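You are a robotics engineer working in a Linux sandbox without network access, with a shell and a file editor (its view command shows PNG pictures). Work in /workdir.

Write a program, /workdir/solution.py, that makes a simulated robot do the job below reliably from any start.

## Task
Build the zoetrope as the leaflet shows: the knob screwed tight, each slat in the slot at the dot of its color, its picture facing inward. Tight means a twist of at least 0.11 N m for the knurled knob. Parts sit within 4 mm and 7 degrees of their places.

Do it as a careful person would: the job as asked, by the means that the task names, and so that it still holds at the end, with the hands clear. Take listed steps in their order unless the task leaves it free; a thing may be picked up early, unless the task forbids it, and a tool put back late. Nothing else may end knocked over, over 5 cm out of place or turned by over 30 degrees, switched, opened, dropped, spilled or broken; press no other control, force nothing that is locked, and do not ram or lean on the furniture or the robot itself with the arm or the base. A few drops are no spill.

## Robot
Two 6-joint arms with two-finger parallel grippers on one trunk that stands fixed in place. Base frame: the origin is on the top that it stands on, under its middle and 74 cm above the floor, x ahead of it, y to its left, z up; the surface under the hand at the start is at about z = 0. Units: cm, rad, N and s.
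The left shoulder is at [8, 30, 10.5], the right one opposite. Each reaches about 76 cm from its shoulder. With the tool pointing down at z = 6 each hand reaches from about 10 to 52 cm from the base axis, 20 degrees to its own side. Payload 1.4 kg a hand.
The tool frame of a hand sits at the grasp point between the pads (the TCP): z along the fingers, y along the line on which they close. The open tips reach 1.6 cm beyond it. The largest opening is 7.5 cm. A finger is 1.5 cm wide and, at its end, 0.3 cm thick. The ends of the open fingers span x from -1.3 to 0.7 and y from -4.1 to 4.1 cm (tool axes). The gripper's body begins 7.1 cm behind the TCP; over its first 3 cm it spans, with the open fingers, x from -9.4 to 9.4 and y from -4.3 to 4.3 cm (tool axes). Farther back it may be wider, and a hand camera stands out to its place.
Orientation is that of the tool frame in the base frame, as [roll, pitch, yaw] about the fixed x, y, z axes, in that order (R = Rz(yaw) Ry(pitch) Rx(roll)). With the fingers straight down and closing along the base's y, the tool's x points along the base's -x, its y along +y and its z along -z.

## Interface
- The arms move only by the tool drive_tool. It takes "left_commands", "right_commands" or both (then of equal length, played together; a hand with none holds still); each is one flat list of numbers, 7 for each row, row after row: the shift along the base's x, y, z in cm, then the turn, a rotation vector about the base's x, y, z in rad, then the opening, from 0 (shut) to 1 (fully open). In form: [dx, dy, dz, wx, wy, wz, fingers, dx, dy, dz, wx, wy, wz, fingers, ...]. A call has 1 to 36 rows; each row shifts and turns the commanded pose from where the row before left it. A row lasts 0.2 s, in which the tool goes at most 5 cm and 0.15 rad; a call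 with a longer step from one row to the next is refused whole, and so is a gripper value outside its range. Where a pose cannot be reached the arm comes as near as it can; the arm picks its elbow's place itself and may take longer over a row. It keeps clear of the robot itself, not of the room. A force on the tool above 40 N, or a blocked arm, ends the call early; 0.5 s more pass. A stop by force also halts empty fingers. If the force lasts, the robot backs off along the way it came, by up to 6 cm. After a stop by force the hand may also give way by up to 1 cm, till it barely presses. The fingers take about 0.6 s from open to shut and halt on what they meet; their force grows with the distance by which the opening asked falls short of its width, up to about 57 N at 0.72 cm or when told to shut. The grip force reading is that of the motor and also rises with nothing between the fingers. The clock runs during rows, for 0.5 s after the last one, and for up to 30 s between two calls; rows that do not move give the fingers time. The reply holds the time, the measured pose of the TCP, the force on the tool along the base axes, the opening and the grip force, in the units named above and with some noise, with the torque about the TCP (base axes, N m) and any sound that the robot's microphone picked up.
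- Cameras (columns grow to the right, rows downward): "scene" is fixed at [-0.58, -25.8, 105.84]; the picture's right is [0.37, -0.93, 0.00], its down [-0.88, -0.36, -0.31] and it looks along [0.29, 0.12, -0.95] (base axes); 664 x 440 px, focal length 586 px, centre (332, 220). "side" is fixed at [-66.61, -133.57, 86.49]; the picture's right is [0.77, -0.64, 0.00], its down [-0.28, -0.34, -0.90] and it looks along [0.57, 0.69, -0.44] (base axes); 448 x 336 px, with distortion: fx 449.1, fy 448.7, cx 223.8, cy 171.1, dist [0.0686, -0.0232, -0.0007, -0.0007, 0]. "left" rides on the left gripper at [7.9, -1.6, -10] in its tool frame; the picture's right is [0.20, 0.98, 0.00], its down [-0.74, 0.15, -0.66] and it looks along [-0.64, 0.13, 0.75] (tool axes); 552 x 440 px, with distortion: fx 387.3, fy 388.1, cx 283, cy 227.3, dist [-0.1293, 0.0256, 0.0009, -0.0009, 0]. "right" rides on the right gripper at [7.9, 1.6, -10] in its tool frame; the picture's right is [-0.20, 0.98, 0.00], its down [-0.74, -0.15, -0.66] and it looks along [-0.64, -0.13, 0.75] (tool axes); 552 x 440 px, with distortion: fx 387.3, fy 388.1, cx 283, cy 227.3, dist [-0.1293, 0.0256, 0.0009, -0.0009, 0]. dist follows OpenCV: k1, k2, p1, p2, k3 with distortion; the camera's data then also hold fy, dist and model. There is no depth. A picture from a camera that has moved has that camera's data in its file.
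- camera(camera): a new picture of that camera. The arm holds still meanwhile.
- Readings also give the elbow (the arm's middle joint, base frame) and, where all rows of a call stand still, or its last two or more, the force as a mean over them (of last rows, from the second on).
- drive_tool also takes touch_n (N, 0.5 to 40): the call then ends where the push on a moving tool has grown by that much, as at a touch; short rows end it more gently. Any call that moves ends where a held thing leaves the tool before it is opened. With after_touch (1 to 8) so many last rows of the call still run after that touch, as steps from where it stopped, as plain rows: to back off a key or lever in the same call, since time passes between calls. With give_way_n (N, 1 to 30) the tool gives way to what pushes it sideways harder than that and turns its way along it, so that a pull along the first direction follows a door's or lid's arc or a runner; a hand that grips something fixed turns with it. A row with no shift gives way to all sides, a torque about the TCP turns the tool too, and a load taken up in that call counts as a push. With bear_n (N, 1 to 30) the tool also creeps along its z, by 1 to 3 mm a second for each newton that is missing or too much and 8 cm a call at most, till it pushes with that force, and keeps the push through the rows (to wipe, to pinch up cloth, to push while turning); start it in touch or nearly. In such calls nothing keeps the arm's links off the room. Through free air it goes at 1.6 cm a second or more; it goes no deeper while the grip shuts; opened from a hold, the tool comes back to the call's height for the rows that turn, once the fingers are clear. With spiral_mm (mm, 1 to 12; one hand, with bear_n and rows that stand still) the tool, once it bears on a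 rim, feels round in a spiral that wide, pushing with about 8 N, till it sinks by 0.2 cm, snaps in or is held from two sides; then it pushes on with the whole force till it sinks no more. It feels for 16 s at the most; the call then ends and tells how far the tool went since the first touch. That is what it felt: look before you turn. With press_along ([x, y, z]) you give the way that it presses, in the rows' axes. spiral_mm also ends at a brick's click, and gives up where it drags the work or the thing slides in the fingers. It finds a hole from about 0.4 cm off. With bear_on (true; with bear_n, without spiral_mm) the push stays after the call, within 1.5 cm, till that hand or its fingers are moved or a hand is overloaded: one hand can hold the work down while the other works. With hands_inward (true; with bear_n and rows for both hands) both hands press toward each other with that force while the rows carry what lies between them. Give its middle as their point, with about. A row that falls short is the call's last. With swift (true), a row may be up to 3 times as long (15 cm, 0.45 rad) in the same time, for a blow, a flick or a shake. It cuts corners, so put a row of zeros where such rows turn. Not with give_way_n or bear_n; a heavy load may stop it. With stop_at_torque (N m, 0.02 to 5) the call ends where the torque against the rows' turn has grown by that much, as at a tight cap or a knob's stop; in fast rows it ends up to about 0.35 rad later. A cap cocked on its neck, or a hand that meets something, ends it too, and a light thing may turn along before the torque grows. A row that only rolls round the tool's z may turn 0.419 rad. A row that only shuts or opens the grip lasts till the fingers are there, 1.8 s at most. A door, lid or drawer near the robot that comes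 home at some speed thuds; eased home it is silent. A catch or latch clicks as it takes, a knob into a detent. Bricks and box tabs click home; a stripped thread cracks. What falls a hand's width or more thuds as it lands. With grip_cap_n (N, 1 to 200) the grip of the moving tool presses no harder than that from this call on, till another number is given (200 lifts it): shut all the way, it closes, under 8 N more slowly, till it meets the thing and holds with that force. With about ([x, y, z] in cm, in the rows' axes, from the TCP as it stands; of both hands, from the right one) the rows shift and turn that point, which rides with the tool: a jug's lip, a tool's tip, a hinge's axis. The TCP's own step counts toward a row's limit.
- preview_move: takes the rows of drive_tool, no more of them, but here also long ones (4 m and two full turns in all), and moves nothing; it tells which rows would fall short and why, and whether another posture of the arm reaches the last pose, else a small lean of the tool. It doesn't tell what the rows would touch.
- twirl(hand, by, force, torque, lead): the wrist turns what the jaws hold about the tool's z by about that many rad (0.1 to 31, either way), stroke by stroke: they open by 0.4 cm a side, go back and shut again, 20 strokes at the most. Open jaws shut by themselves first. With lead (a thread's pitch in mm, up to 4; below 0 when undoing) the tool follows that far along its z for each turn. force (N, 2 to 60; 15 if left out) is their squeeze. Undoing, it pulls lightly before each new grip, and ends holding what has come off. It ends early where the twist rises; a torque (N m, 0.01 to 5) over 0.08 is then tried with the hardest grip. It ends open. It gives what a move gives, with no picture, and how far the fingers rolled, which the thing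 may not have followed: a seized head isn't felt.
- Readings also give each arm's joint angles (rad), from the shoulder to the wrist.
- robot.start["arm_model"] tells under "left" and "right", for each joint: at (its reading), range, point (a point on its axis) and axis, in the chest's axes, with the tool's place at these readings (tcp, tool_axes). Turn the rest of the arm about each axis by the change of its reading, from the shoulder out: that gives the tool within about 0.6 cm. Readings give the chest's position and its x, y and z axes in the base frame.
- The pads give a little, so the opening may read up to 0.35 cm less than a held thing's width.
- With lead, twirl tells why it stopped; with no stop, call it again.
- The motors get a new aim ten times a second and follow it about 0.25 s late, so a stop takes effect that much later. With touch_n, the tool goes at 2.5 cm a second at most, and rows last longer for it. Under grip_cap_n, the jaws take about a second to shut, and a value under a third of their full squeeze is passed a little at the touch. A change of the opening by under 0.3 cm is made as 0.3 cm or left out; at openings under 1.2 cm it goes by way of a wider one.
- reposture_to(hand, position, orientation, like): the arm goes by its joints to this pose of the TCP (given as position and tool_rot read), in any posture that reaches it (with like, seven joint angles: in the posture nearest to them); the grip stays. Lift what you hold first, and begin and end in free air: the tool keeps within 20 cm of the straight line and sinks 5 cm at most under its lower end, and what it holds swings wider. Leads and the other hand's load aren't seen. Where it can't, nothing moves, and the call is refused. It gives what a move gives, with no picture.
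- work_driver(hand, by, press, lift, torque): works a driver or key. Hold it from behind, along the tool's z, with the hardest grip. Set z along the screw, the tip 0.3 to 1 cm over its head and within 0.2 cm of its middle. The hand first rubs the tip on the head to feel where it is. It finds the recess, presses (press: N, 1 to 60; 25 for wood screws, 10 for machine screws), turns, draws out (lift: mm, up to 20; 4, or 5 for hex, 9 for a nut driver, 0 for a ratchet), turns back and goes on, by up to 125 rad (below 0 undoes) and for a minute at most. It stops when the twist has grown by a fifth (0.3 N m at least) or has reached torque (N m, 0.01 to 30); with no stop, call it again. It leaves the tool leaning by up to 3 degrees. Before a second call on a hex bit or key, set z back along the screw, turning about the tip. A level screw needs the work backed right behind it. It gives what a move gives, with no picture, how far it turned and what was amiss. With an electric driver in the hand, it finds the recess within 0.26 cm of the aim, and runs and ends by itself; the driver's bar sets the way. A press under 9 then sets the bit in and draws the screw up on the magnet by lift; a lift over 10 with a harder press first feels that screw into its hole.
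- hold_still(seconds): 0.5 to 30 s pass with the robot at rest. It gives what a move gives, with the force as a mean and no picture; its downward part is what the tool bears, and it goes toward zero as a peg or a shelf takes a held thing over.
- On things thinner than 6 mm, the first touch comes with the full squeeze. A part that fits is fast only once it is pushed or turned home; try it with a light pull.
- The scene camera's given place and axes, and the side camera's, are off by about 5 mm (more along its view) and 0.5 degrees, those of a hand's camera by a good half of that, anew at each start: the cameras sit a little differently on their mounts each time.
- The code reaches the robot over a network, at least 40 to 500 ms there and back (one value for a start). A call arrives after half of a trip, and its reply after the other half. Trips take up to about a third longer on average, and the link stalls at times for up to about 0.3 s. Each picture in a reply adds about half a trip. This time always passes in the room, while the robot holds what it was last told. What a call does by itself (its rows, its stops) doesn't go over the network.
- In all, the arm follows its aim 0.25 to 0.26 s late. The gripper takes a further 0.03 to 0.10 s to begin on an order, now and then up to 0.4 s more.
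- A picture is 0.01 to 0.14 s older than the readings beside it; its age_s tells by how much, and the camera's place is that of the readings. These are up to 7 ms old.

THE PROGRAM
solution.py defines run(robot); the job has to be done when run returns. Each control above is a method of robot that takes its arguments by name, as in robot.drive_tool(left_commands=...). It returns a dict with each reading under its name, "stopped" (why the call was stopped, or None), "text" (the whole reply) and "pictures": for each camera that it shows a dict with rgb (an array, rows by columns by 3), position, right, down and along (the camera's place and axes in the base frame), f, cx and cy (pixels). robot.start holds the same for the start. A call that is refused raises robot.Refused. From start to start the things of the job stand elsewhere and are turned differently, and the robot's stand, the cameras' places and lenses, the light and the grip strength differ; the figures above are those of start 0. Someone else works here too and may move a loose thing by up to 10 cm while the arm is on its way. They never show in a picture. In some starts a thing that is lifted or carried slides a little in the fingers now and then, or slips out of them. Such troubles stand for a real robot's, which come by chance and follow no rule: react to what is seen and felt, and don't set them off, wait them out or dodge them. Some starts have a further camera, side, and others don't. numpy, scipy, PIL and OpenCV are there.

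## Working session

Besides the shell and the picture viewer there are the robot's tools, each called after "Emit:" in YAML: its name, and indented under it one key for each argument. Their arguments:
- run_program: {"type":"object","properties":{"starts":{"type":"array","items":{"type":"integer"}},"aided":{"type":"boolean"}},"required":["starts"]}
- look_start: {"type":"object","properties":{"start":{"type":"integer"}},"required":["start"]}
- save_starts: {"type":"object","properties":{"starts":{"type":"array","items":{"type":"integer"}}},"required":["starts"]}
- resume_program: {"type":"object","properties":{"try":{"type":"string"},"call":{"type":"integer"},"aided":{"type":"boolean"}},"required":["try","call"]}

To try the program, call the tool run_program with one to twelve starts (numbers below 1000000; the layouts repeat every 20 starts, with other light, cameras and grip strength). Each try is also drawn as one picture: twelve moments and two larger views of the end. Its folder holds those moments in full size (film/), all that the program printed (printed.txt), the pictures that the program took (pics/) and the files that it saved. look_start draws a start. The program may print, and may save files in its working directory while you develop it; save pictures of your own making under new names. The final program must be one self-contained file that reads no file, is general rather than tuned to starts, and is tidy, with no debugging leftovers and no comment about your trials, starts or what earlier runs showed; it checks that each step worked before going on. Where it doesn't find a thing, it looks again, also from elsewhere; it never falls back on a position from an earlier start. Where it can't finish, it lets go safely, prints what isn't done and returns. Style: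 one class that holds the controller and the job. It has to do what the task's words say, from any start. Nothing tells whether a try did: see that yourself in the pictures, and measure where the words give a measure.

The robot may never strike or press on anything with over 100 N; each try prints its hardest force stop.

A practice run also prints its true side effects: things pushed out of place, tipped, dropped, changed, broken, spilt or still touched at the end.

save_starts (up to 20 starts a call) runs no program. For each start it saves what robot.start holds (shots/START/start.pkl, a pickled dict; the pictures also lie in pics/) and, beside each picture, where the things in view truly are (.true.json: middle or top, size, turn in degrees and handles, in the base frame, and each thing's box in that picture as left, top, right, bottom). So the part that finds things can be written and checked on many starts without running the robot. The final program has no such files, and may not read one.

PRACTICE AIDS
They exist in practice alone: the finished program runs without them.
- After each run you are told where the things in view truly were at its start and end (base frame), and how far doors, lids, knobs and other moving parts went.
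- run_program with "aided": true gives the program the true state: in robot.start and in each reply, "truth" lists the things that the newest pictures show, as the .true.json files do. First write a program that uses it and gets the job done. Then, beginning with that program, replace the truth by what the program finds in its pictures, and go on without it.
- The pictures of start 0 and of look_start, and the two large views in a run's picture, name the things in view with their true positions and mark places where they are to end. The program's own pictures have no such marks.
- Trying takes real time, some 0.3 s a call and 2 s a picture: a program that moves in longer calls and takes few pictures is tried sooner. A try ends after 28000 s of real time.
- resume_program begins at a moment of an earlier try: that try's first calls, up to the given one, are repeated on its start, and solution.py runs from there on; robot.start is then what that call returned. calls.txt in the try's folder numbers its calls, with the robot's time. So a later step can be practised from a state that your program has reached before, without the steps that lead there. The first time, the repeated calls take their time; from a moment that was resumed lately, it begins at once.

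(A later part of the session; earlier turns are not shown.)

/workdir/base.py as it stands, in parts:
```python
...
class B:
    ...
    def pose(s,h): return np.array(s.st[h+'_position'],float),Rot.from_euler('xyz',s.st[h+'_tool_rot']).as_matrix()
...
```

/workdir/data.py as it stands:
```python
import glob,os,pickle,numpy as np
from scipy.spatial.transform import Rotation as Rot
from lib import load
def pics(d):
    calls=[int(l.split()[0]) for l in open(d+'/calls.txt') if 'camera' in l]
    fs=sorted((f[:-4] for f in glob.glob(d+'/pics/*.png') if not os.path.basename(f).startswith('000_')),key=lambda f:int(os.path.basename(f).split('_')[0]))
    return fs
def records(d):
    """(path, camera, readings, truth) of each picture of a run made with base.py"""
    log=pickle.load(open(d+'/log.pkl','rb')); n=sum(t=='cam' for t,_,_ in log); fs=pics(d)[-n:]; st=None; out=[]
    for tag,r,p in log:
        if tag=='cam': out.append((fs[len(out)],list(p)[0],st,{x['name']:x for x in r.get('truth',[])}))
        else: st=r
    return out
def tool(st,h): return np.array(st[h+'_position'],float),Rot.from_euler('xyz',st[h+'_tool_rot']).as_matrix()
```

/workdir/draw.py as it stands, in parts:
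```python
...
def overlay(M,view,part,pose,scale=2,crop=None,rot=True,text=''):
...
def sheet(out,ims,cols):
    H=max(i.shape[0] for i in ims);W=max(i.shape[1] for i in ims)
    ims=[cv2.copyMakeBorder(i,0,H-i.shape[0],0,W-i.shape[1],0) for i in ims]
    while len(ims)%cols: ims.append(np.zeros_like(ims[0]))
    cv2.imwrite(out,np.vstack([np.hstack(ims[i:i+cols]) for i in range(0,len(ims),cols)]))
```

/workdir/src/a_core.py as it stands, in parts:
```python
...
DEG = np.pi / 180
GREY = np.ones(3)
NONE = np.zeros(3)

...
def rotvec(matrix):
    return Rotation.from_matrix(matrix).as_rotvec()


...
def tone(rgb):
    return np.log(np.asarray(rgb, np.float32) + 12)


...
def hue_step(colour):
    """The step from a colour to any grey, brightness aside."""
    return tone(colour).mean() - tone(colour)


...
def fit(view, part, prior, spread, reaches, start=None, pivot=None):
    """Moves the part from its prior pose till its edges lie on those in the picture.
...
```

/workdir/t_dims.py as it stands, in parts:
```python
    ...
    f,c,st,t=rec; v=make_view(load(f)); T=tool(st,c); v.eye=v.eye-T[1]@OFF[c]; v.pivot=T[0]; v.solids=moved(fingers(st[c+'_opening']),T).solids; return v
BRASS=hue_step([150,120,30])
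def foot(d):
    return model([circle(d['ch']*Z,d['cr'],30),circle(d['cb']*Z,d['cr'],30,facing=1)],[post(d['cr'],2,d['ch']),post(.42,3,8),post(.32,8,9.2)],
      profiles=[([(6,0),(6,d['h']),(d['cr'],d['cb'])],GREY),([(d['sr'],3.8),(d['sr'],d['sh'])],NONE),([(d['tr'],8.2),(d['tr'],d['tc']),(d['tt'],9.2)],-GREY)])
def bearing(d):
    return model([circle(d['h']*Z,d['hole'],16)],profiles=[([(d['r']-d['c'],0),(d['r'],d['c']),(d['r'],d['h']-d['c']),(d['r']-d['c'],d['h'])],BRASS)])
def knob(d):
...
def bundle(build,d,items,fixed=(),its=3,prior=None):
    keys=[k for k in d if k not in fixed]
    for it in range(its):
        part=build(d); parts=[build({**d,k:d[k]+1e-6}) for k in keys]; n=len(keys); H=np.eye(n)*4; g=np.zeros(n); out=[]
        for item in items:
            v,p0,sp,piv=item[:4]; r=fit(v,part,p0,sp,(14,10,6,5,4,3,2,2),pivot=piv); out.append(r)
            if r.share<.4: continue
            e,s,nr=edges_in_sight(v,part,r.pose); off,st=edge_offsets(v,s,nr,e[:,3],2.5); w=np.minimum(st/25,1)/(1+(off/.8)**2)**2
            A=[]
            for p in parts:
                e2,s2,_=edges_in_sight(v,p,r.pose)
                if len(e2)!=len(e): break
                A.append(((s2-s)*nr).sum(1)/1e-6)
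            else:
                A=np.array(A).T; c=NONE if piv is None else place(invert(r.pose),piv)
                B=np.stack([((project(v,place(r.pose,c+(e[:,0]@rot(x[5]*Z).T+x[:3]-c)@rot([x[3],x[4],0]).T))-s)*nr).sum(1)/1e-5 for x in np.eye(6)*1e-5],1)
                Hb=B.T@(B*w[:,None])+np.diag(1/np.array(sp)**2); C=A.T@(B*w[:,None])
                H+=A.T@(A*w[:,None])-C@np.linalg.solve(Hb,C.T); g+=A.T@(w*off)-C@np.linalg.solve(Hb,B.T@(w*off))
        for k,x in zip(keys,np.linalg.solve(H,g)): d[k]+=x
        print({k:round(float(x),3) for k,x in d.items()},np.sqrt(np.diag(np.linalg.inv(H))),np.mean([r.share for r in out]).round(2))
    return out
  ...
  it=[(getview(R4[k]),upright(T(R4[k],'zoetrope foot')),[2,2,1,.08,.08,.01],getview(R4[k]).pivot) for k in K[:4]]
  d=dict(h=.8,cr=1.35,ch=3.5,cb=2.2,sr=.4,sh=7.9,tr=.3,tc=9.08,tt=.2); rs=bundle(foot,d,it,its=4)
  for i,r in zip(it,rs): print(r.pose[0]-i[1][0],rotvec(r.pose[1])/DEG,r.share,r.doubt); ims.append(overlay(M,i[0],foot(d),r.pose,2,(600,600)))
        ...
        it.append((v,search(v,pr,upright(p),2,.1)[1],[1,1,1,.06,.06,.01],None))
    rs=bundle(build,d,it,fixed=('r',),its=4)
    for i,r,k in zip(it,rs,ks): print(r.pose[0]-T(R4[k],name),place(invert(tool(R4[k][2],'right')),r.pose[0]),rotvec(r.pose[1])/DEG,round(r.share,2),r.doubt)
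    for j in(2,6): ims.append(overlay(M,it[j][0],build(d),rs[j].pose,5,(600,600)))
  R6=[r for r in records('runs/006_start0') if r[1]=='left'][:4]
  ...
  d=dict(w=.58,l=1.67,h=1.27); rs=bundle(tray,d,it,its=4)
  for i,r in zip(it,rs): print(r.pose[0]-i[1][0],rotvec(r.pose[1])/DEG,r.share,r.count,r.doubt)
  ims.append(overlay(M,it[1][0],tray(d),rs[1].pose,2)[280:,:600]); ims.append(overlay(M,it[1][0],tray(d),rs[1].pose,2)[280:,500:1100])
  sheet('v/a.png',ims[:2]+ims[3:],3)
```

View /workdir/v/a.png

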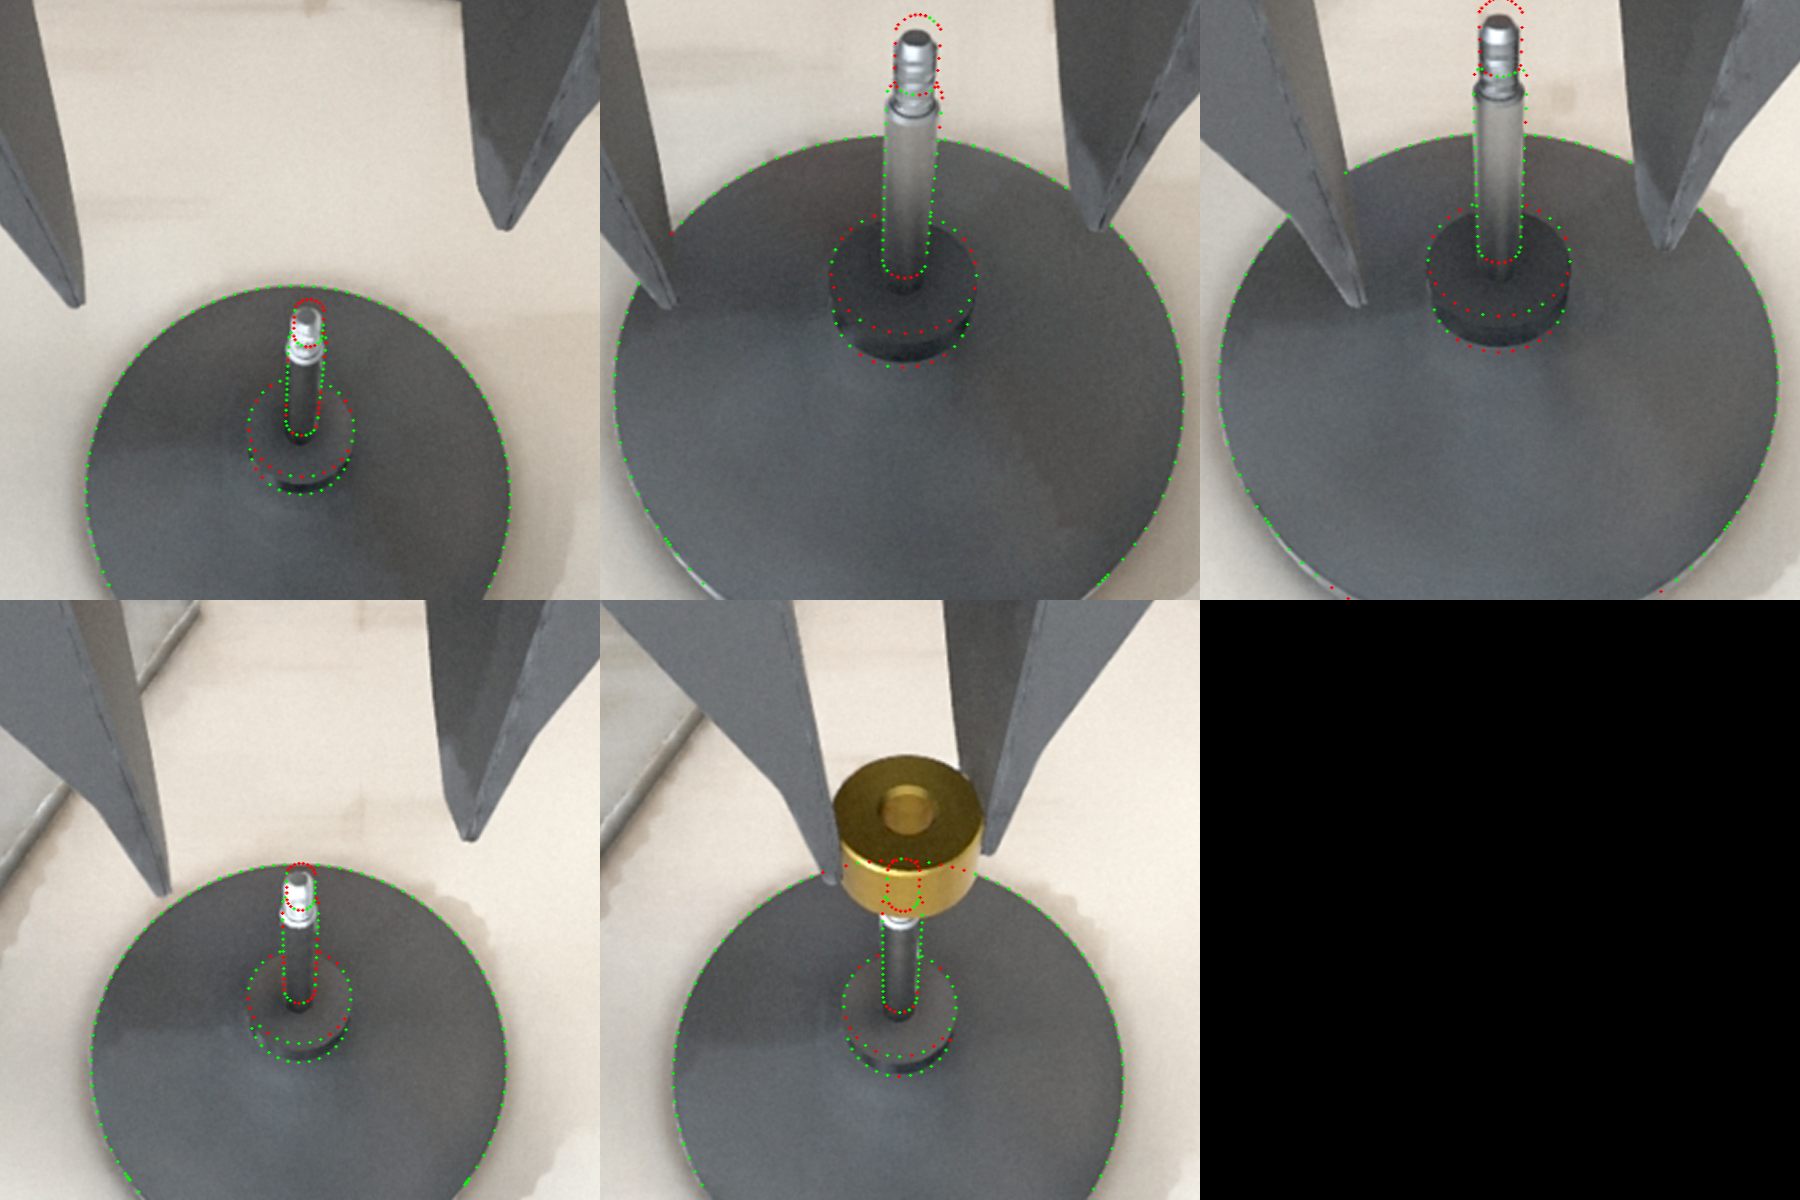

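```bash
cd /workdir && cat >> src/a_core.py <<'EOF'


def brass_only(view):
    """The view with everything brass-coloured painted in one flat colour, and the rest in grey."""
    hue = view.tone - np.median(view.tone[view.free > 0][::7], axis=0)
    yellow = (hue[..., 0] + hue[..., 1]) / 2 - hue[..., 2]
    orange = np.abs(hue[..., 0] - hue[..., 1] - 0.15 * yellow) - 0.2 * yellow
    share = (np.clip((yellow - 0.2) / 0.25, 0, 1) * np.clip(2 - orange / 0.1, 0, 1))[..., None]
    rgb = (share * BRASS + (1 - share) * 120).astype(np.float32)
    return Record(**{**vars(view), "rgb": rgb, "tone": tone(rgb)})
EOF
sed -i 's/^NONE = np.zeros(3)/NONE = np.zeros(3)\nBRASS = np.array([150.0, 120.0, 30.0])/' src/a_core.py
python3 - <<'EOF'
s=open('/workdir/t_dims.py').read()
s=s.replace("BRASS=hue_step([150,120,30])","BR=hue_step(BRASS)").replace("],BRASS)","],BR)").replace("(d['tt'],9.2)],-GREY)","(d['tt'],9.2)],NONE)")
s=s.replace("dict(h=.8,cr=1.35,ch=3.5,cb=2.2,sr=.4,sh=7.9","dict(h=1.05,cr=1.35,ch=3.5,cb=2.6,sr=.4,sh=7.85")
s=s.replace("r=fit(v,part,p0,sp,(14,10,6,5,4,3,2,2),pivot=piv); out.append(r)","r=fit(v,part,p0,sp,(14,10,6,5,3,2,2) if piv is not None else (2,2),pivot=piv,start=None if piv is not None else fit(brass_only(v),part,p0,sp,(20,14,10,6,5)).pose); out.append(r)")
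s=s.replace("for j in(2,6): ims.append(","for j in(2,4,6): ims.append(overlay(M,brass_only(it[j][0]),build(d),rs[j].pose,5,(600,600))); ims.append(")
s=s.replace("sheet('v/a.png',ims[:2]+ims[3:],3)","sheet('v/a.png',[cv2.resize(i,None,fx=.7,fy=.7,interpolation=cv2.INTER_AREA) for i in ims[:-2]],4)")
s=s.replace("its=4)\n  for i,r in zip(it,rs): print(r.pose[0]-i[1][0],rotvec(r.pose[1])/DEG,r.share,r.count","its=1)\n  for i,r in []: print(r.pose[0]-i[1][0],rotvec(r.pose[1])/DEG,r.share,r.count")
s=s.replace("d,it,fixed=('r',)","d,it,fixed=('r','top','p')")
open('/workdir/t_dims.py','w').write(s)
EOF
cd /workdir; python3 t_dims.py
```

```text
[3, 7, 14, 16, 19, 22, 25, 28, 30, 34, 36, 38, 40, 42, 45, 47, 49, 51, 54, 56, 58, 60, 63, 66, 69, 72, 74, 78, 80, 82, 84, 86, 89, 91, 93, 96, 98, 100, 103, 106, 109, 112, 114, 118, 120, 122, 124, 126, 128, 131, 134, 136]
{'h': 1.068, 'cr': 1.385, 'ch': 3.475, 'cb': 2.712, 'sr': 0.404, 'sh': 7.875, 'tr': 0.301, 'tc': 9.076, 'tt': 0.205} [0.052 0.012 0.039 0.048 0.005 0.044 0.006 0.04  0.029] 0.86
{'h': 1.092, 'cr': 1.398, 'ch': 3.482, 'cb': 2.762, 'sr': 0.406, 'sh': 7.9, 'tr': 0.302, 'tc': 9.077, 'tt': 0.223} [0.05  0.007 0.029 0.036 0.005 0.039 0.006 0.039 0.028] 0.91
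{'h': 1.101, 'cr': 1.401, 'ch': 3.488, 'cb': 2.782, 'sr': 0.406, 'sh': 7.916, 'tr': 0.302, 'tc': 9.081, 'tt': 0.233} [0.049 0.007 0.027 0.033 0.005 0.036 0.007 0.04  0.023] 0.91
{'h': 1.106, 'cr': 1.403, 'ch': 3.491, 'cb': 2.791, 'sr': 0.406, 'sh': 7.924, 'tr': 0.303, 'tc': 9.084, 'tt': 0.236} [0.048 0.007 0.027 0.033 0.005 0.035 0.007 0.043 0.021] 0.91
[-0.527 -0.563 -0.093] [-0.398  2.572 -0.   ] 0.8888888888888888 [0.026 0.017 0.03  0.002 0.002 0.01 ]
[-0.256 -0.395 -0.061] [-0.346  2.319 -0.   ] 0.9414893617021277 [0.012 0.005 0.012 0.001 0.002 0.01 ]
[-0.166 -0.625  0.017] [-0.596  2.253  0.   ] 0.9144385026737968 [0.013 0.006 0.013 0.001 0.002 0.01 ]
[-0.376 -0.756  0.016] [-0.569  2.349 -0.   ] 0.8952879581151832 [0.026 0.018 0.025 0.002 0.002 0.01 ]
{'r': 1.25, 'h': 1.411, 'c': 0.058, 'hole': 0.516} [0.039 0.025 0.008] 0.86
{'r': 1.25, 'h': 1.421, 'c': 0.055, 'hole': 0.511} [0.037 0.024 0.007] 0.88
{'r': 1.25, 'h': 1.427, 'c': 0.053, 'hole': 0.509} [0.037 0.025 0.007] 0.89
{'r': 1.25, 'h': 1.432, 'c': 0.052, 'hole': 0.509} [0.037 0.025 0.007] 0.89
[-0.639  0.575  0.566] [ 0.491  0.581 10.953] [1.494 3.005 0.   ] 0.86 [0.069 0.038 0.169 0.027 0.029 0.01 ]
[-0.407  0.415  0.297] [0.376 0.463 4.483] [-0.716  1.795  0.   ] 0.93 [0.05  0.027 0.078 0.02  0.021 0.01 ]
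[-0.346  0.334  0.23 ] [0.434 0.333 1.59 ] [ 1.632  2.541 -0.   ] 0.96 [0.044 0.026 0.049 0.021 0.02  0.01 ]
[-0.391  0.302  0.244] [ 0.518 -0.038  1.566] [-0.237  3.195  0.   ] 0.88 [0.043 0.025 0.052 0.021 0.018 0.01 ]
[-0.286  0.449  0.236] [ 0.5   -0.023  1.586] [-0.072  2.88   0.   ] 0.88 [0.041 0.024 0.051 0.02  0.018 0.01 ]
[-0.05  -0.767  0.382] [0.412 0.053 1.597] [-0.729  2.058  0.   ] 0.86 [0.043 0.024 0.047 0.019 0.019 0.01 ]
[ 0.041 -0.798  0.414] [0.469 0.021 1.547] [-0.887  2.402 -0.   ] 0.88 [0.044 0.026 0.049 0.019 0.019 0.01 ]
[-0.024 -0.745  0.397] [0.449 0.025 1.554] [-0.813  2.257  0.   ] 0.88 [0.045 0.028 0.049 0.02  0.019 0.01 ]
{'r': 1.3, 'h': 1.489, 'top': 2.1, 'p': 1.0} [0.038] 0.89
{'r': 1.3, 'h': 1.469, 'top': 2.1, 'p': 1.0} [0.039] 0.86
{'r': 1.3, 'h': 1.445, 'top': 2.1, 'p': 1.0} [0.039] 0.88
{'r': 1.3, 'h': 1.433, 'top': 2.1, 'p': 1.0} [0.039] 0.86
[ 0.004  0.672 -0.435] [ 0.207  0.98  11.932] [-0.168  2.888  0.   ] 0.88 [0.057 0.02  0.138 0.023 0.021 0.01 ]
[ 0.077  0.553 -0.194] [-0.086  0.601  4.944] [1.192 2.521 0.   ] 0.92 [0.042 0.018 0.068 0.017 0.014 0.01 ]
[ 0.19   0.498 -0.162] [-0.155  0.498  2.02 ] [-1.1   -0.463 -0.   ] 0.93 [0.041 0.018 0.06  0.017 0.015 0.01 ]
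[ 0.182  0.437 -0.161] [-0.244 -0.162  2.018] [-0.096 -1.675  0.   ] 0.77 [0.042 0.022 0.063 0.019 0.013 0.01 ]
[ 0.254  0.471 -0.179] [-0.286 -0.185  2.045] [-0.246 -1.743 -0.   ] 0.82 [0.04  0.018 0.061 0.018 0.014 0.01 ]
[ 0.399 -0.678 -0.072] [-0.262 -0.098  1.974] [ 0.002 -2.695  0.   ] 0.76 [0.044 0.02  0.067 0.019 0.015 0.01 ]
[ 0.592 -0.692 -0.336] [-0.443 -0.208  2.257] [-1.232 -2.51   0.   ] 0.9 [0.045 0.019 0.063 0.016 0.015 0.01 ]
[ 0.603 -0.752 -0.328] [-0.424 -0.176  2.259] [-1.293 -2.739  0.   ] 0.87 [0.042 0.02  0.065 0.018 0.015 0.01 ]
[ 0.607 -0.743 -0.342] [-0.432 -0.17   2.283] [-1.189 -2.565  0.   ] 0.89 [0.042 0.02  0.066 0.018 0.015 0.01 ]
{'w': 0.597, 'l': 1.695, 'h': 1.267} [0.007 0.013 0.03 ] 0.88
```

View /workdir/v/a.png

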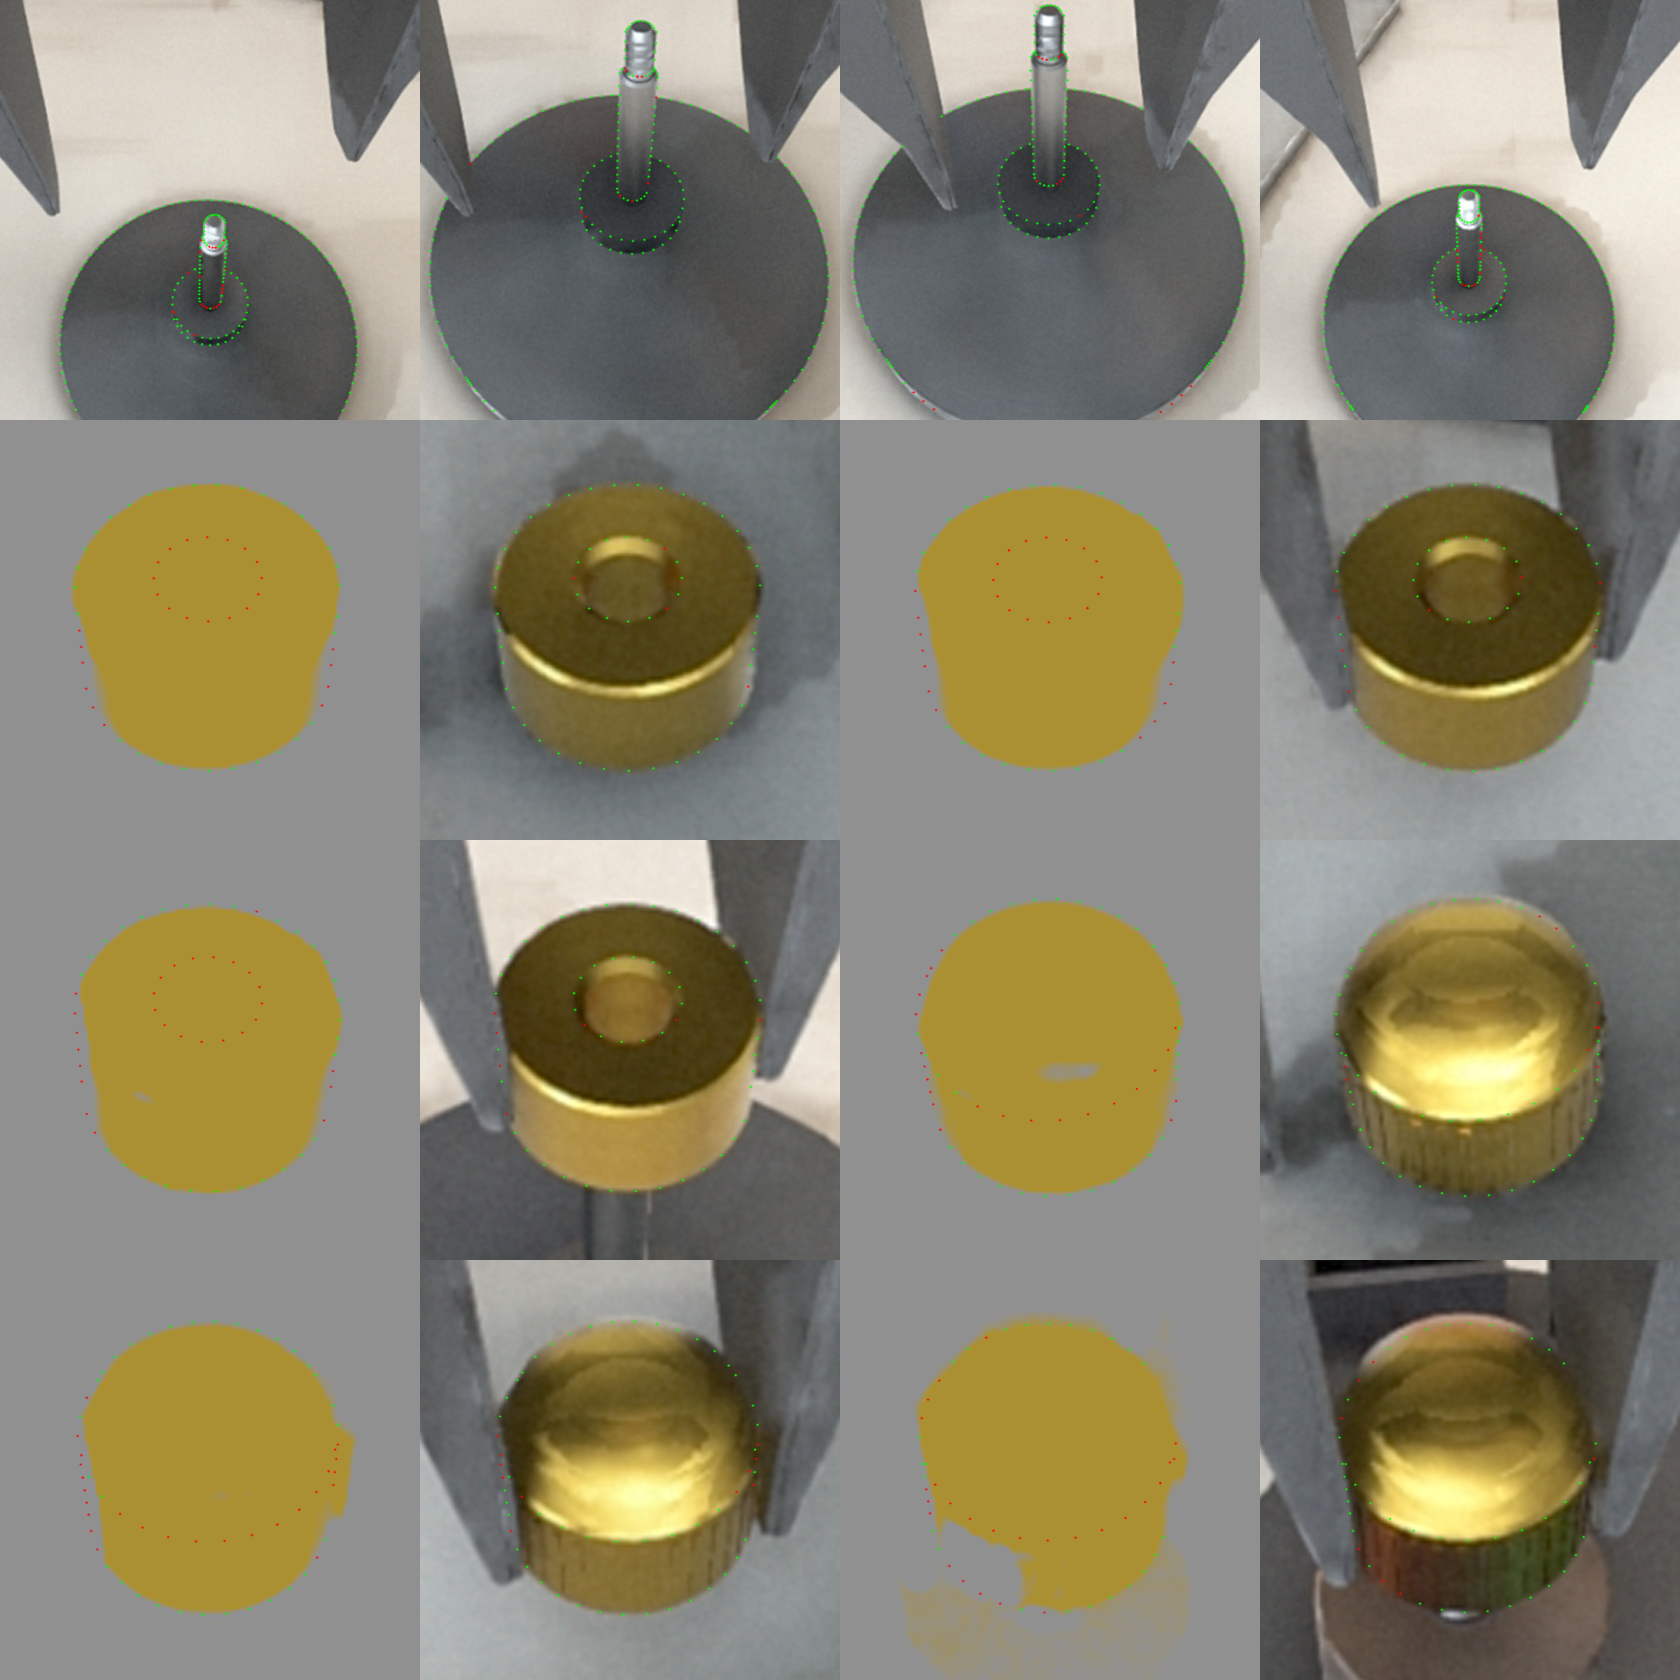

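```bash
cd /workdir && ls && cat src/a_core.py
```

```text
base.py
data.py
draw.py
geo.py
kin.py
lib.py
model0.py
mont.py
pic.py
pics
runs
shots
solution.py
src
start0
t_dims.py
t_disc.py
t_fing.py
t_fing2.py
t_foot.py
v
vis.py
"""Builds the zoetrope: bearing, disc and knob with the right hand, then the slats with the left.

Lengths are in cm, angles in rad. A pose is a pair (point, rotation matrix) in the base frame.
Things are found by matching models of the kit's parts to the pictures: probes (pairs of points
with a known contrast) give a rough place, and the model's edges then give the exact one.
"""
from types import SimpleNamespace as Record

import cv2
import numpy as np
from scipy.optimize import linear_sum_assignment
from scipy.spatial import ConvexHull
from scipy.spatial.transform import Rotation

X, Y, Z = np.eye(3)
DEG = np.pi / 180
GREY = np.ones(3)
NONE = np.zeros(3)
BRASS = np.array([150.0, 120.0, 30.0])


# ---------------------------------------------------------------- geometry

def rot(vector):
    return Rotation.from_rotvec(vector).as_matrix()


def rotvec(matrix):
    return Rotation.from_matrix(matrix).as_rotvec()


def unit(v):
    return v / (np.linalg.norm(v, axis=-1, keepdims=True) + 1e-12)


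def wrap(angle):
    return (angle + np.pi) % (2 * np.pi) - np.pi


def bearing_of(v):
    return np.arctan2(v[1], v[0])


def at_height(point, z):
    return np.array([point[0], point[1], z])


def upright(point, yaw=0.0):
    return np.asarray(point, float), rot(yaw * Z)


def attitude(heading, lean=0.0):
    """Fingers down and leaning ahead by lean; the hand's camera looks along heading."""
    return rot(heading * Z) @ rot(-lean * Y) @ np.diag([-1.0, 1.0, -1.0])


def compose(a, b):
    return a[0] + a[1] @ b[0], a[1] @ b[1]


def invert(a):
    return -a[1].T @ a[0], a[1].T


def place(pose, points):
    return np.asarray(points) @ pose[1].T + pose[0]


def swing(a, b):
    """The smallest rotation that takes direction a to direction b."""
    axis = np.cross(a, b)
    return rot(unit(axis) * np.arctan2(np.linalg.norm(axis), a @ b))


def spokes(count):
    angles = (np.arange(count) + 0.5) * 2 * np.pi / count
    return np.c_[np.cos(angles), np.sin(angles), np.zeros(count)]


# ---------------------------------------------------------------- models
# An edge sample is five vectors: point, tangent, outward direction, the step in colour when
# going outward (zero: any), and a direction from which it has to be seen (zero: any).
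# A probe is two points and the contrast from the first to the second. A solid is a set of planes.

def samples(*fields):
    return np.stack(np.broadcast_arrays(*[np.atleast_2d(f).astype(float) for f in fields]), 1)


def line(a, b, outward, step=NONE, facing=NONE, count=5):
    shares = np.linspace(0, 1, count + 2)[1:-1, None]
    return samples(a + shares * (b - a), unit(b - a), outward, unit(step), facing)


def circle(centre, radius, count, step=NONE, facing=0.0):
    out = spokes(count)
    return samples(centre + radius * out, np.cross(Z, out), out, unit(step), facing * out)


def hull(points):
    return np.unique(ConvexHull(points).equations.round(6), axis=0)


def block(half_x, half_y, z0, z1):
    return hull([[x, y, z] for x in (-half_x, half_x) for y in (-half_y, half_y) for z in (z0, z1)])


def post(radius, z0, z1):
    return hull(np.vstack([radius * spokes(12) + z * Z for z in (z0, z1)]))


def model(edges=(), solids=(), probes=(), profiles=()):
    return Record(edges=np.concatenate([np.zeros((0, 5, 3)), *edges]), solids=list(solids),
                  probes=np.concatenate([np.zeros((0, 3, 3)), *probes]), profiles=list(profiles))


def moved(part, pose):
    edges, probes = part.edges.copy(), part.probes.copy()
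    edges[:, [0, 1, 2, 4]] = edges[:, [0, 1, 2, 4]] @ pose[1].T
    edges[:, 0] += pose[0]
    probes[:, :2] = place(pose, probes[:, :2])
    normals = [s[:, :3] @ pose[1].T for s in part.solids]
    return model([edges], [np.c_[n, s[:, 3] - n @ pose[0]] for n, s in zip(normals, part.solids)], [probes])


def joined(*parts):
    return model([p.edges for p in parts], [s for p in parts for s in p.solids],
                 [p.probes for p in parts], [s for p in parts for s in p.profiles])


def cover(part):
    """A part that only hides what lies behind it."""
    return model(solids=part.solids)


def outline(profile, step, eye):
    """Edge samples along the silhouette of a convex turned shape, given by its (radius, height) corners."""
    profile = np.asarray(profile, float)
    along = np.diff(profile, axis=0)
    normals = np.vstack([[0, -1], unit(np.c_[along[:, 1], -along[:, 0]]), [0, 1]])
    found = []
    for (radius, z), below, above in zip(profile, normals, normals[1:]):
        ring = circle(z * Z, radius, int(16 + 14 * radius), step)
        sight = eye - ring[:, 0]
        sides = [((n[0] * ring[:, 2] + n[1] * Z) * sight).sum(1) for n in (below, above)]
        ring[:, 2] = unit((below + above)[0] * ring[:, 2] + (below + above)[1] * Z)
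        found.append(ring[sides[0] * sides[1] < 0])
    for a, b, n in zip(profile, profile[1:], normals[1:]):
        reach = n[0] * np.hypot(*eye[:2])
        offset = n[0] * a[0] + n[1] * (a[1] - eye[2])
        if abs(offset) < reach:
            for side in (1, -1):
                out = rot((bearing_of(eye) + side * np.arccos(offset / reach)) * Z) @ X
                found.append(line(a[0] * out + a[1] * Z, b[0] * out + b[1] * Z, n[0] * out + n[1] * Z, step,
                                  count=1 + int(3 * np.linalg.norm(b - a))))
    return np.concatenate(found)


def hidden(eye, points, solids):
    """Which points lie behind one of the solids."""
    sight = points - eye
    near = 1 - 0.3 / np.linalg.norm(sight, axis=1)
    result = np.zeros(len(points), bool)
    for planes in solids:
        rate = sight @ planes[:, :3].T
        cut = -(planes[:, :3] @ eye + planes[:, 3] + 0.03) / np.where(np.abs(rate) < 1e-9, 1e-9, rate)
        enter = np.where(rate < 0, cut, 0).max(1)
        result |= (enter < np.where(rate < 0, np.inf, cut).min(1)) & (enter < near)
    return result


# ---------------------------------------------------------------- pictures

def tone(rgb):
    return np.log(np.asarray(rgb, np.float32) + 12)


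def contrast(first, second):
    return tone(second) - tone(first)


def hue_step(colour):
    """The step from a colour to any grey, brightness aside."""
    return tone(colour).mean() - tone(colour)


def make_view(picture):
    u, _, v = np.linalg.svd(np.array([picture["right"], picture["down"], picture["along"]], float).T)
    rgb = np.asarray(picture["rgb"], np.float32)
    return Record(rgb=rgb, tone=tone(cv2.GaussianBlur(rgb, (0, 0), 0.8)), free=np.ones(rgb.shape[:2], np.float32),
                  eye=np.array(picture["position"], float), axes=u @ v, pivot=None, solids=[],
                  focal=np.array([picture["f"], picture.get("fy", picture["f"])], float),
                  centre=np.array([picture["cx"], picture["cy"]], float),
                  dist=np.array(picture.get("dist", np.zeros(5)), float))


def project(view, points):
    q = (points - view.eye) @ view.axes
    depth = np.maximum(q[..., 2], 0.5)
    x, y = q[..., 0] / depth, q[..., 1] / depth
    k1, k2, p1, p2, k3 = view.dist
    r2 = np.minimum(x * x + y * y, 2.0)
    gain = 1 + r2 * (k1 + r2 * (k2 + r2 * k3))
    return np.stack([x * gain + 2 * p1 * x * y + p2 * (r2 + 2 * x * x),
                     y * gain + 2 * p2 * x * y + p1 * (r2 + 2 * y * y)], -1) * view.focal + view.centre


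def pixels(image, spots):
    grid = np.asarray(spots, np.float32).reshape(-1, spots.shape[-2], 2)
    values = cv2.remap(image, grid, None, cv2.INTER_LINEAR, borderMode=cv2.BORDER_REPLICATE)
    return values.reshape(spots.shape[:-1] + image.shape[2:])


def in_picture(view, spots, margin=2):
    size = np.array(view.free.shape[::-1]) - 1
    return np.all((spots >= margin) & (spots <= size - margin), axis=-1)


def likeness(seen, expected):
    """From 0 to 1: how well a contrast matches the expected one, by hue more than by brightness."""
    seen, expected = (c - 0.55 * c.mean(-1, keepdims=True) for c in (seen, expected))
    strength = np.linalg.norm(seen, axis=-1) / np.linalg.norm(expected, axis=-1)
    agreement = (unit(seen) * unit(expected)).sum(-1)
    return np.clip(2.5 * strength - 0.4, 0, 1) * np.clip((agreement - 0.7) / 0.25, 0, 1)


def probe_scores(view, probes, shifts):
    """The share of the probes in sight that match, for each shift."""
    if not len(probes):
        return np.zeros(len(shifts))
    first, second = (project(view, probes[:, k] + shifts[:, None]) for k in (0, 1))
    in_sight = (in_picture(view, first) & in_picture(view, second)) * pixels(view.free, first) * pixels(view.free, second)
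    match = likeness(pixels(view.tone, second) - pixels(view.tone, first), probes[:, 2])
    return (match * in_sight).sum(1) / (in_sight.sum(1) + 1 + 0.1 * len(probes))


def probes_in_sight(view, part, pose):
    local = place(invert(pose), view.eye)
    behind = hidden(local, part.probes[:, 0], part.solids) | hidden(local, part.probes[:, 1], part.solids)
    return moved(model(probes=[part.probes[~behind]]), pose).probes


def search(view, part, pose, reach, step, turns=(0.0,)):
    """The place near pose where the part's probes match best: (score, pose)."""
    ticks = [np.arange(-int(r / step), int(r / step) + 1) * step for r in np.broadcast_to(reach, 2)]
    shifts = np.stack(np.meshgrid(*ticks, 0.0), -1).reshape(-1, 3)
    best = (-1.0, pose)
    for turn in turns:
        turned = pose[0], rot(turn * Z) @ pose[1]
        scores = probe_scores(view, probes_in_sight(view, part, turned), shifts)
        smooth = cv2.GaussianBlur(scores.reshape(len(ticks[1]), -1), (3, 3), 0.5).ravel()
        if smooth.max() > best[0]:
            best = smooth.max(), (pose[0] + shifts[smooth.argmax()], turned[1])
    return best


def edge_offsets(view, spots, normals, steps, reach):
    """How far along each normal the nearest matching edge lies, in pixels, and its strength.

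    From afar only the expected step in colour counts; close by, any step that doesn't contradict it.
    """
    ticks = np.arange(-reach - 1.5, reach + 1.51, 0.5)
    strips = pixels(view.rgb, spots[:, None] + normals[:, None] * ticks[:, None])
    slope, tone_slope = ((s[:, 4:] - s[:, :-4] + s[:, 3:-1] - s[:, 1:-3]) / 1.5 for s in (strips, tone(strips)))
    ticks = ticks[3:-3]
    response = 100 * np.einsum("nsc,nc->ns", tone_slope, steps)
    if reach <= 4:
        response = np.linalg.norm(slope, axis=2) * (cv2.blur(response, (3, 1)) >= 0)
    before, here, after = response[:, :-2], response[:, 1:-1], response[:, 2:]
    peaks = (here >= before) & (here > after) & (here > 6)
    merit = np.where(peaks, np.sqrt(np.abs(here)) * np.exp(-0.5 * (ticks / reach) ** 2), 0)
    pick = np.arange(len(spots)), merit.argmax(1)
    fraction = 0.25 * (before - after)[pick] / np.minimum((before - 2 * here + after)[pick], -1e-6)
    found = peaks[pick]
    return np.where(found, ticks[pick[1]] + fraction, 0), np.where(found, here[pick], 0)


def edges_in_sight(view, part, pose):
    """The part's visible edge samples, with their places and outward normals in the picture."""
    eye = place(invert(pose), view.eye)
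    edges = np.concatenate([part.edges, *[outline(*shape, eye) for shape in part.profiles]])
    edges = edges[((eye - edges[:, 0]) * edges[:, 4]).sum(1) >= 0]
    edges = edges[~hidden(eye, edges[:, 0], part.solids) & ~hidden(view.eye, place(pose, edges[:, 0]), view.solids)]
    spots = project(view, place(pose, edges[:, 0]))
    tangents, outward = (project(view, place(pose, edges[:, 0] + 0.02 * edges[:, k])) - spots for k in (1, 2))
    normals = unit(tangents[:, ::-1] * [1, -1])
    normals *= np.sign((normals * outward).sum(1))[:, None]
    keep = in_picture(view, spots, 3)
    return edges[keep], spots[keep], normals[keep]


def fit(view, part, prior, spread, reaches, start=None, pivot=None):
    """Moves the part from its prior pose till its edges lie on those in the picture.

    spread is how far the prior may be off: three shifts, then three turns, along the part's own
    axes. The part spins about its origin, but it tilts about pivot if one is given.
    """
    centre = NONE if pivot is None else place(invert(prior), pivot)

    def posed(x):
        tilt = rot([x[3], x[4], 0])
        return compose(prior, (centre + tilt @ (x[:3] - centre), tilt @ rot(x[5] * Z)))

    x = np.zeros(6)
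    if start is not None:
        shift, turn = compose(invert(prior), start)
        x[:3], x[5] = shift, bearing_of(turn[:, 0])
    stiffness = information = np.diag(1 / np.asarray(spread, float) ** 2)
    good = np.zeros(1, bool)
    for reach in reaches:
        edges, spots, normals = edges_in_sight(view, part, posed(x))
        if len(edges) < 4:
            good = np.zeros(1, bool)
            break
        offsets, strengths = edge_offsets(view, spots, normals, edges[:, 3], reach)
        slopes = np.stack([((project(view, place(posed(x + 1e-4 * e), edges[:, 0])) - spots) * normals).sum(1) / 1e-4
                           for e in np.eye(6)], 1)
        change = np.zeros(6)
        for scale in np.geomspace(0.6 * reach + 1, max(0.7, 0.2 * reach), 6):
            weights = np.minimum(strengths / 25, 1) / (1 + ((offsets - slopes @ change) / scale) ** 2) ** 2
            information = slopes.T @ (slopes * weights[:, None]) + stiffness
            change = np.linalg.solve(information, slopes.T @ (weights * offsets) - stiffness @ x)
        x = x + change
        good = (np.abs(offsets - slopes @ change) < 1.2) & (strengths > 0)
    return Record(pose=posed(x), share=good.mean(), count=int(good.sum()),
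                  doubt=np.sqrt(np.diag(np.linalg.inv(information))))


def brass_only(view):
    """The view with everything brass-coloured painted in one flat colour, and the rest in grey."""
    hue = view.tone - np.median(view.tone[view.free > 0][::7], axis=0)
    yellow = (hue[..., 0] + hue[..., 1]) / 2 - hue[..., 2]
    orange = np.abs(hue[..., 0] - hue[..., 1] - 0.15 * yellow) - 0.2 * yellow
    share = (np.clip((yellow - 0.2) / 0.25, 0, 1) * np.clip(2 - orange / 0.1, 0, 1))[..., None]
    rgb = (share * BRASS + (1 - share) * 120).astype(np.float32)
    return Record(**{**vars(view), "rgb": rgb, "tone": tone(rgb)})
```

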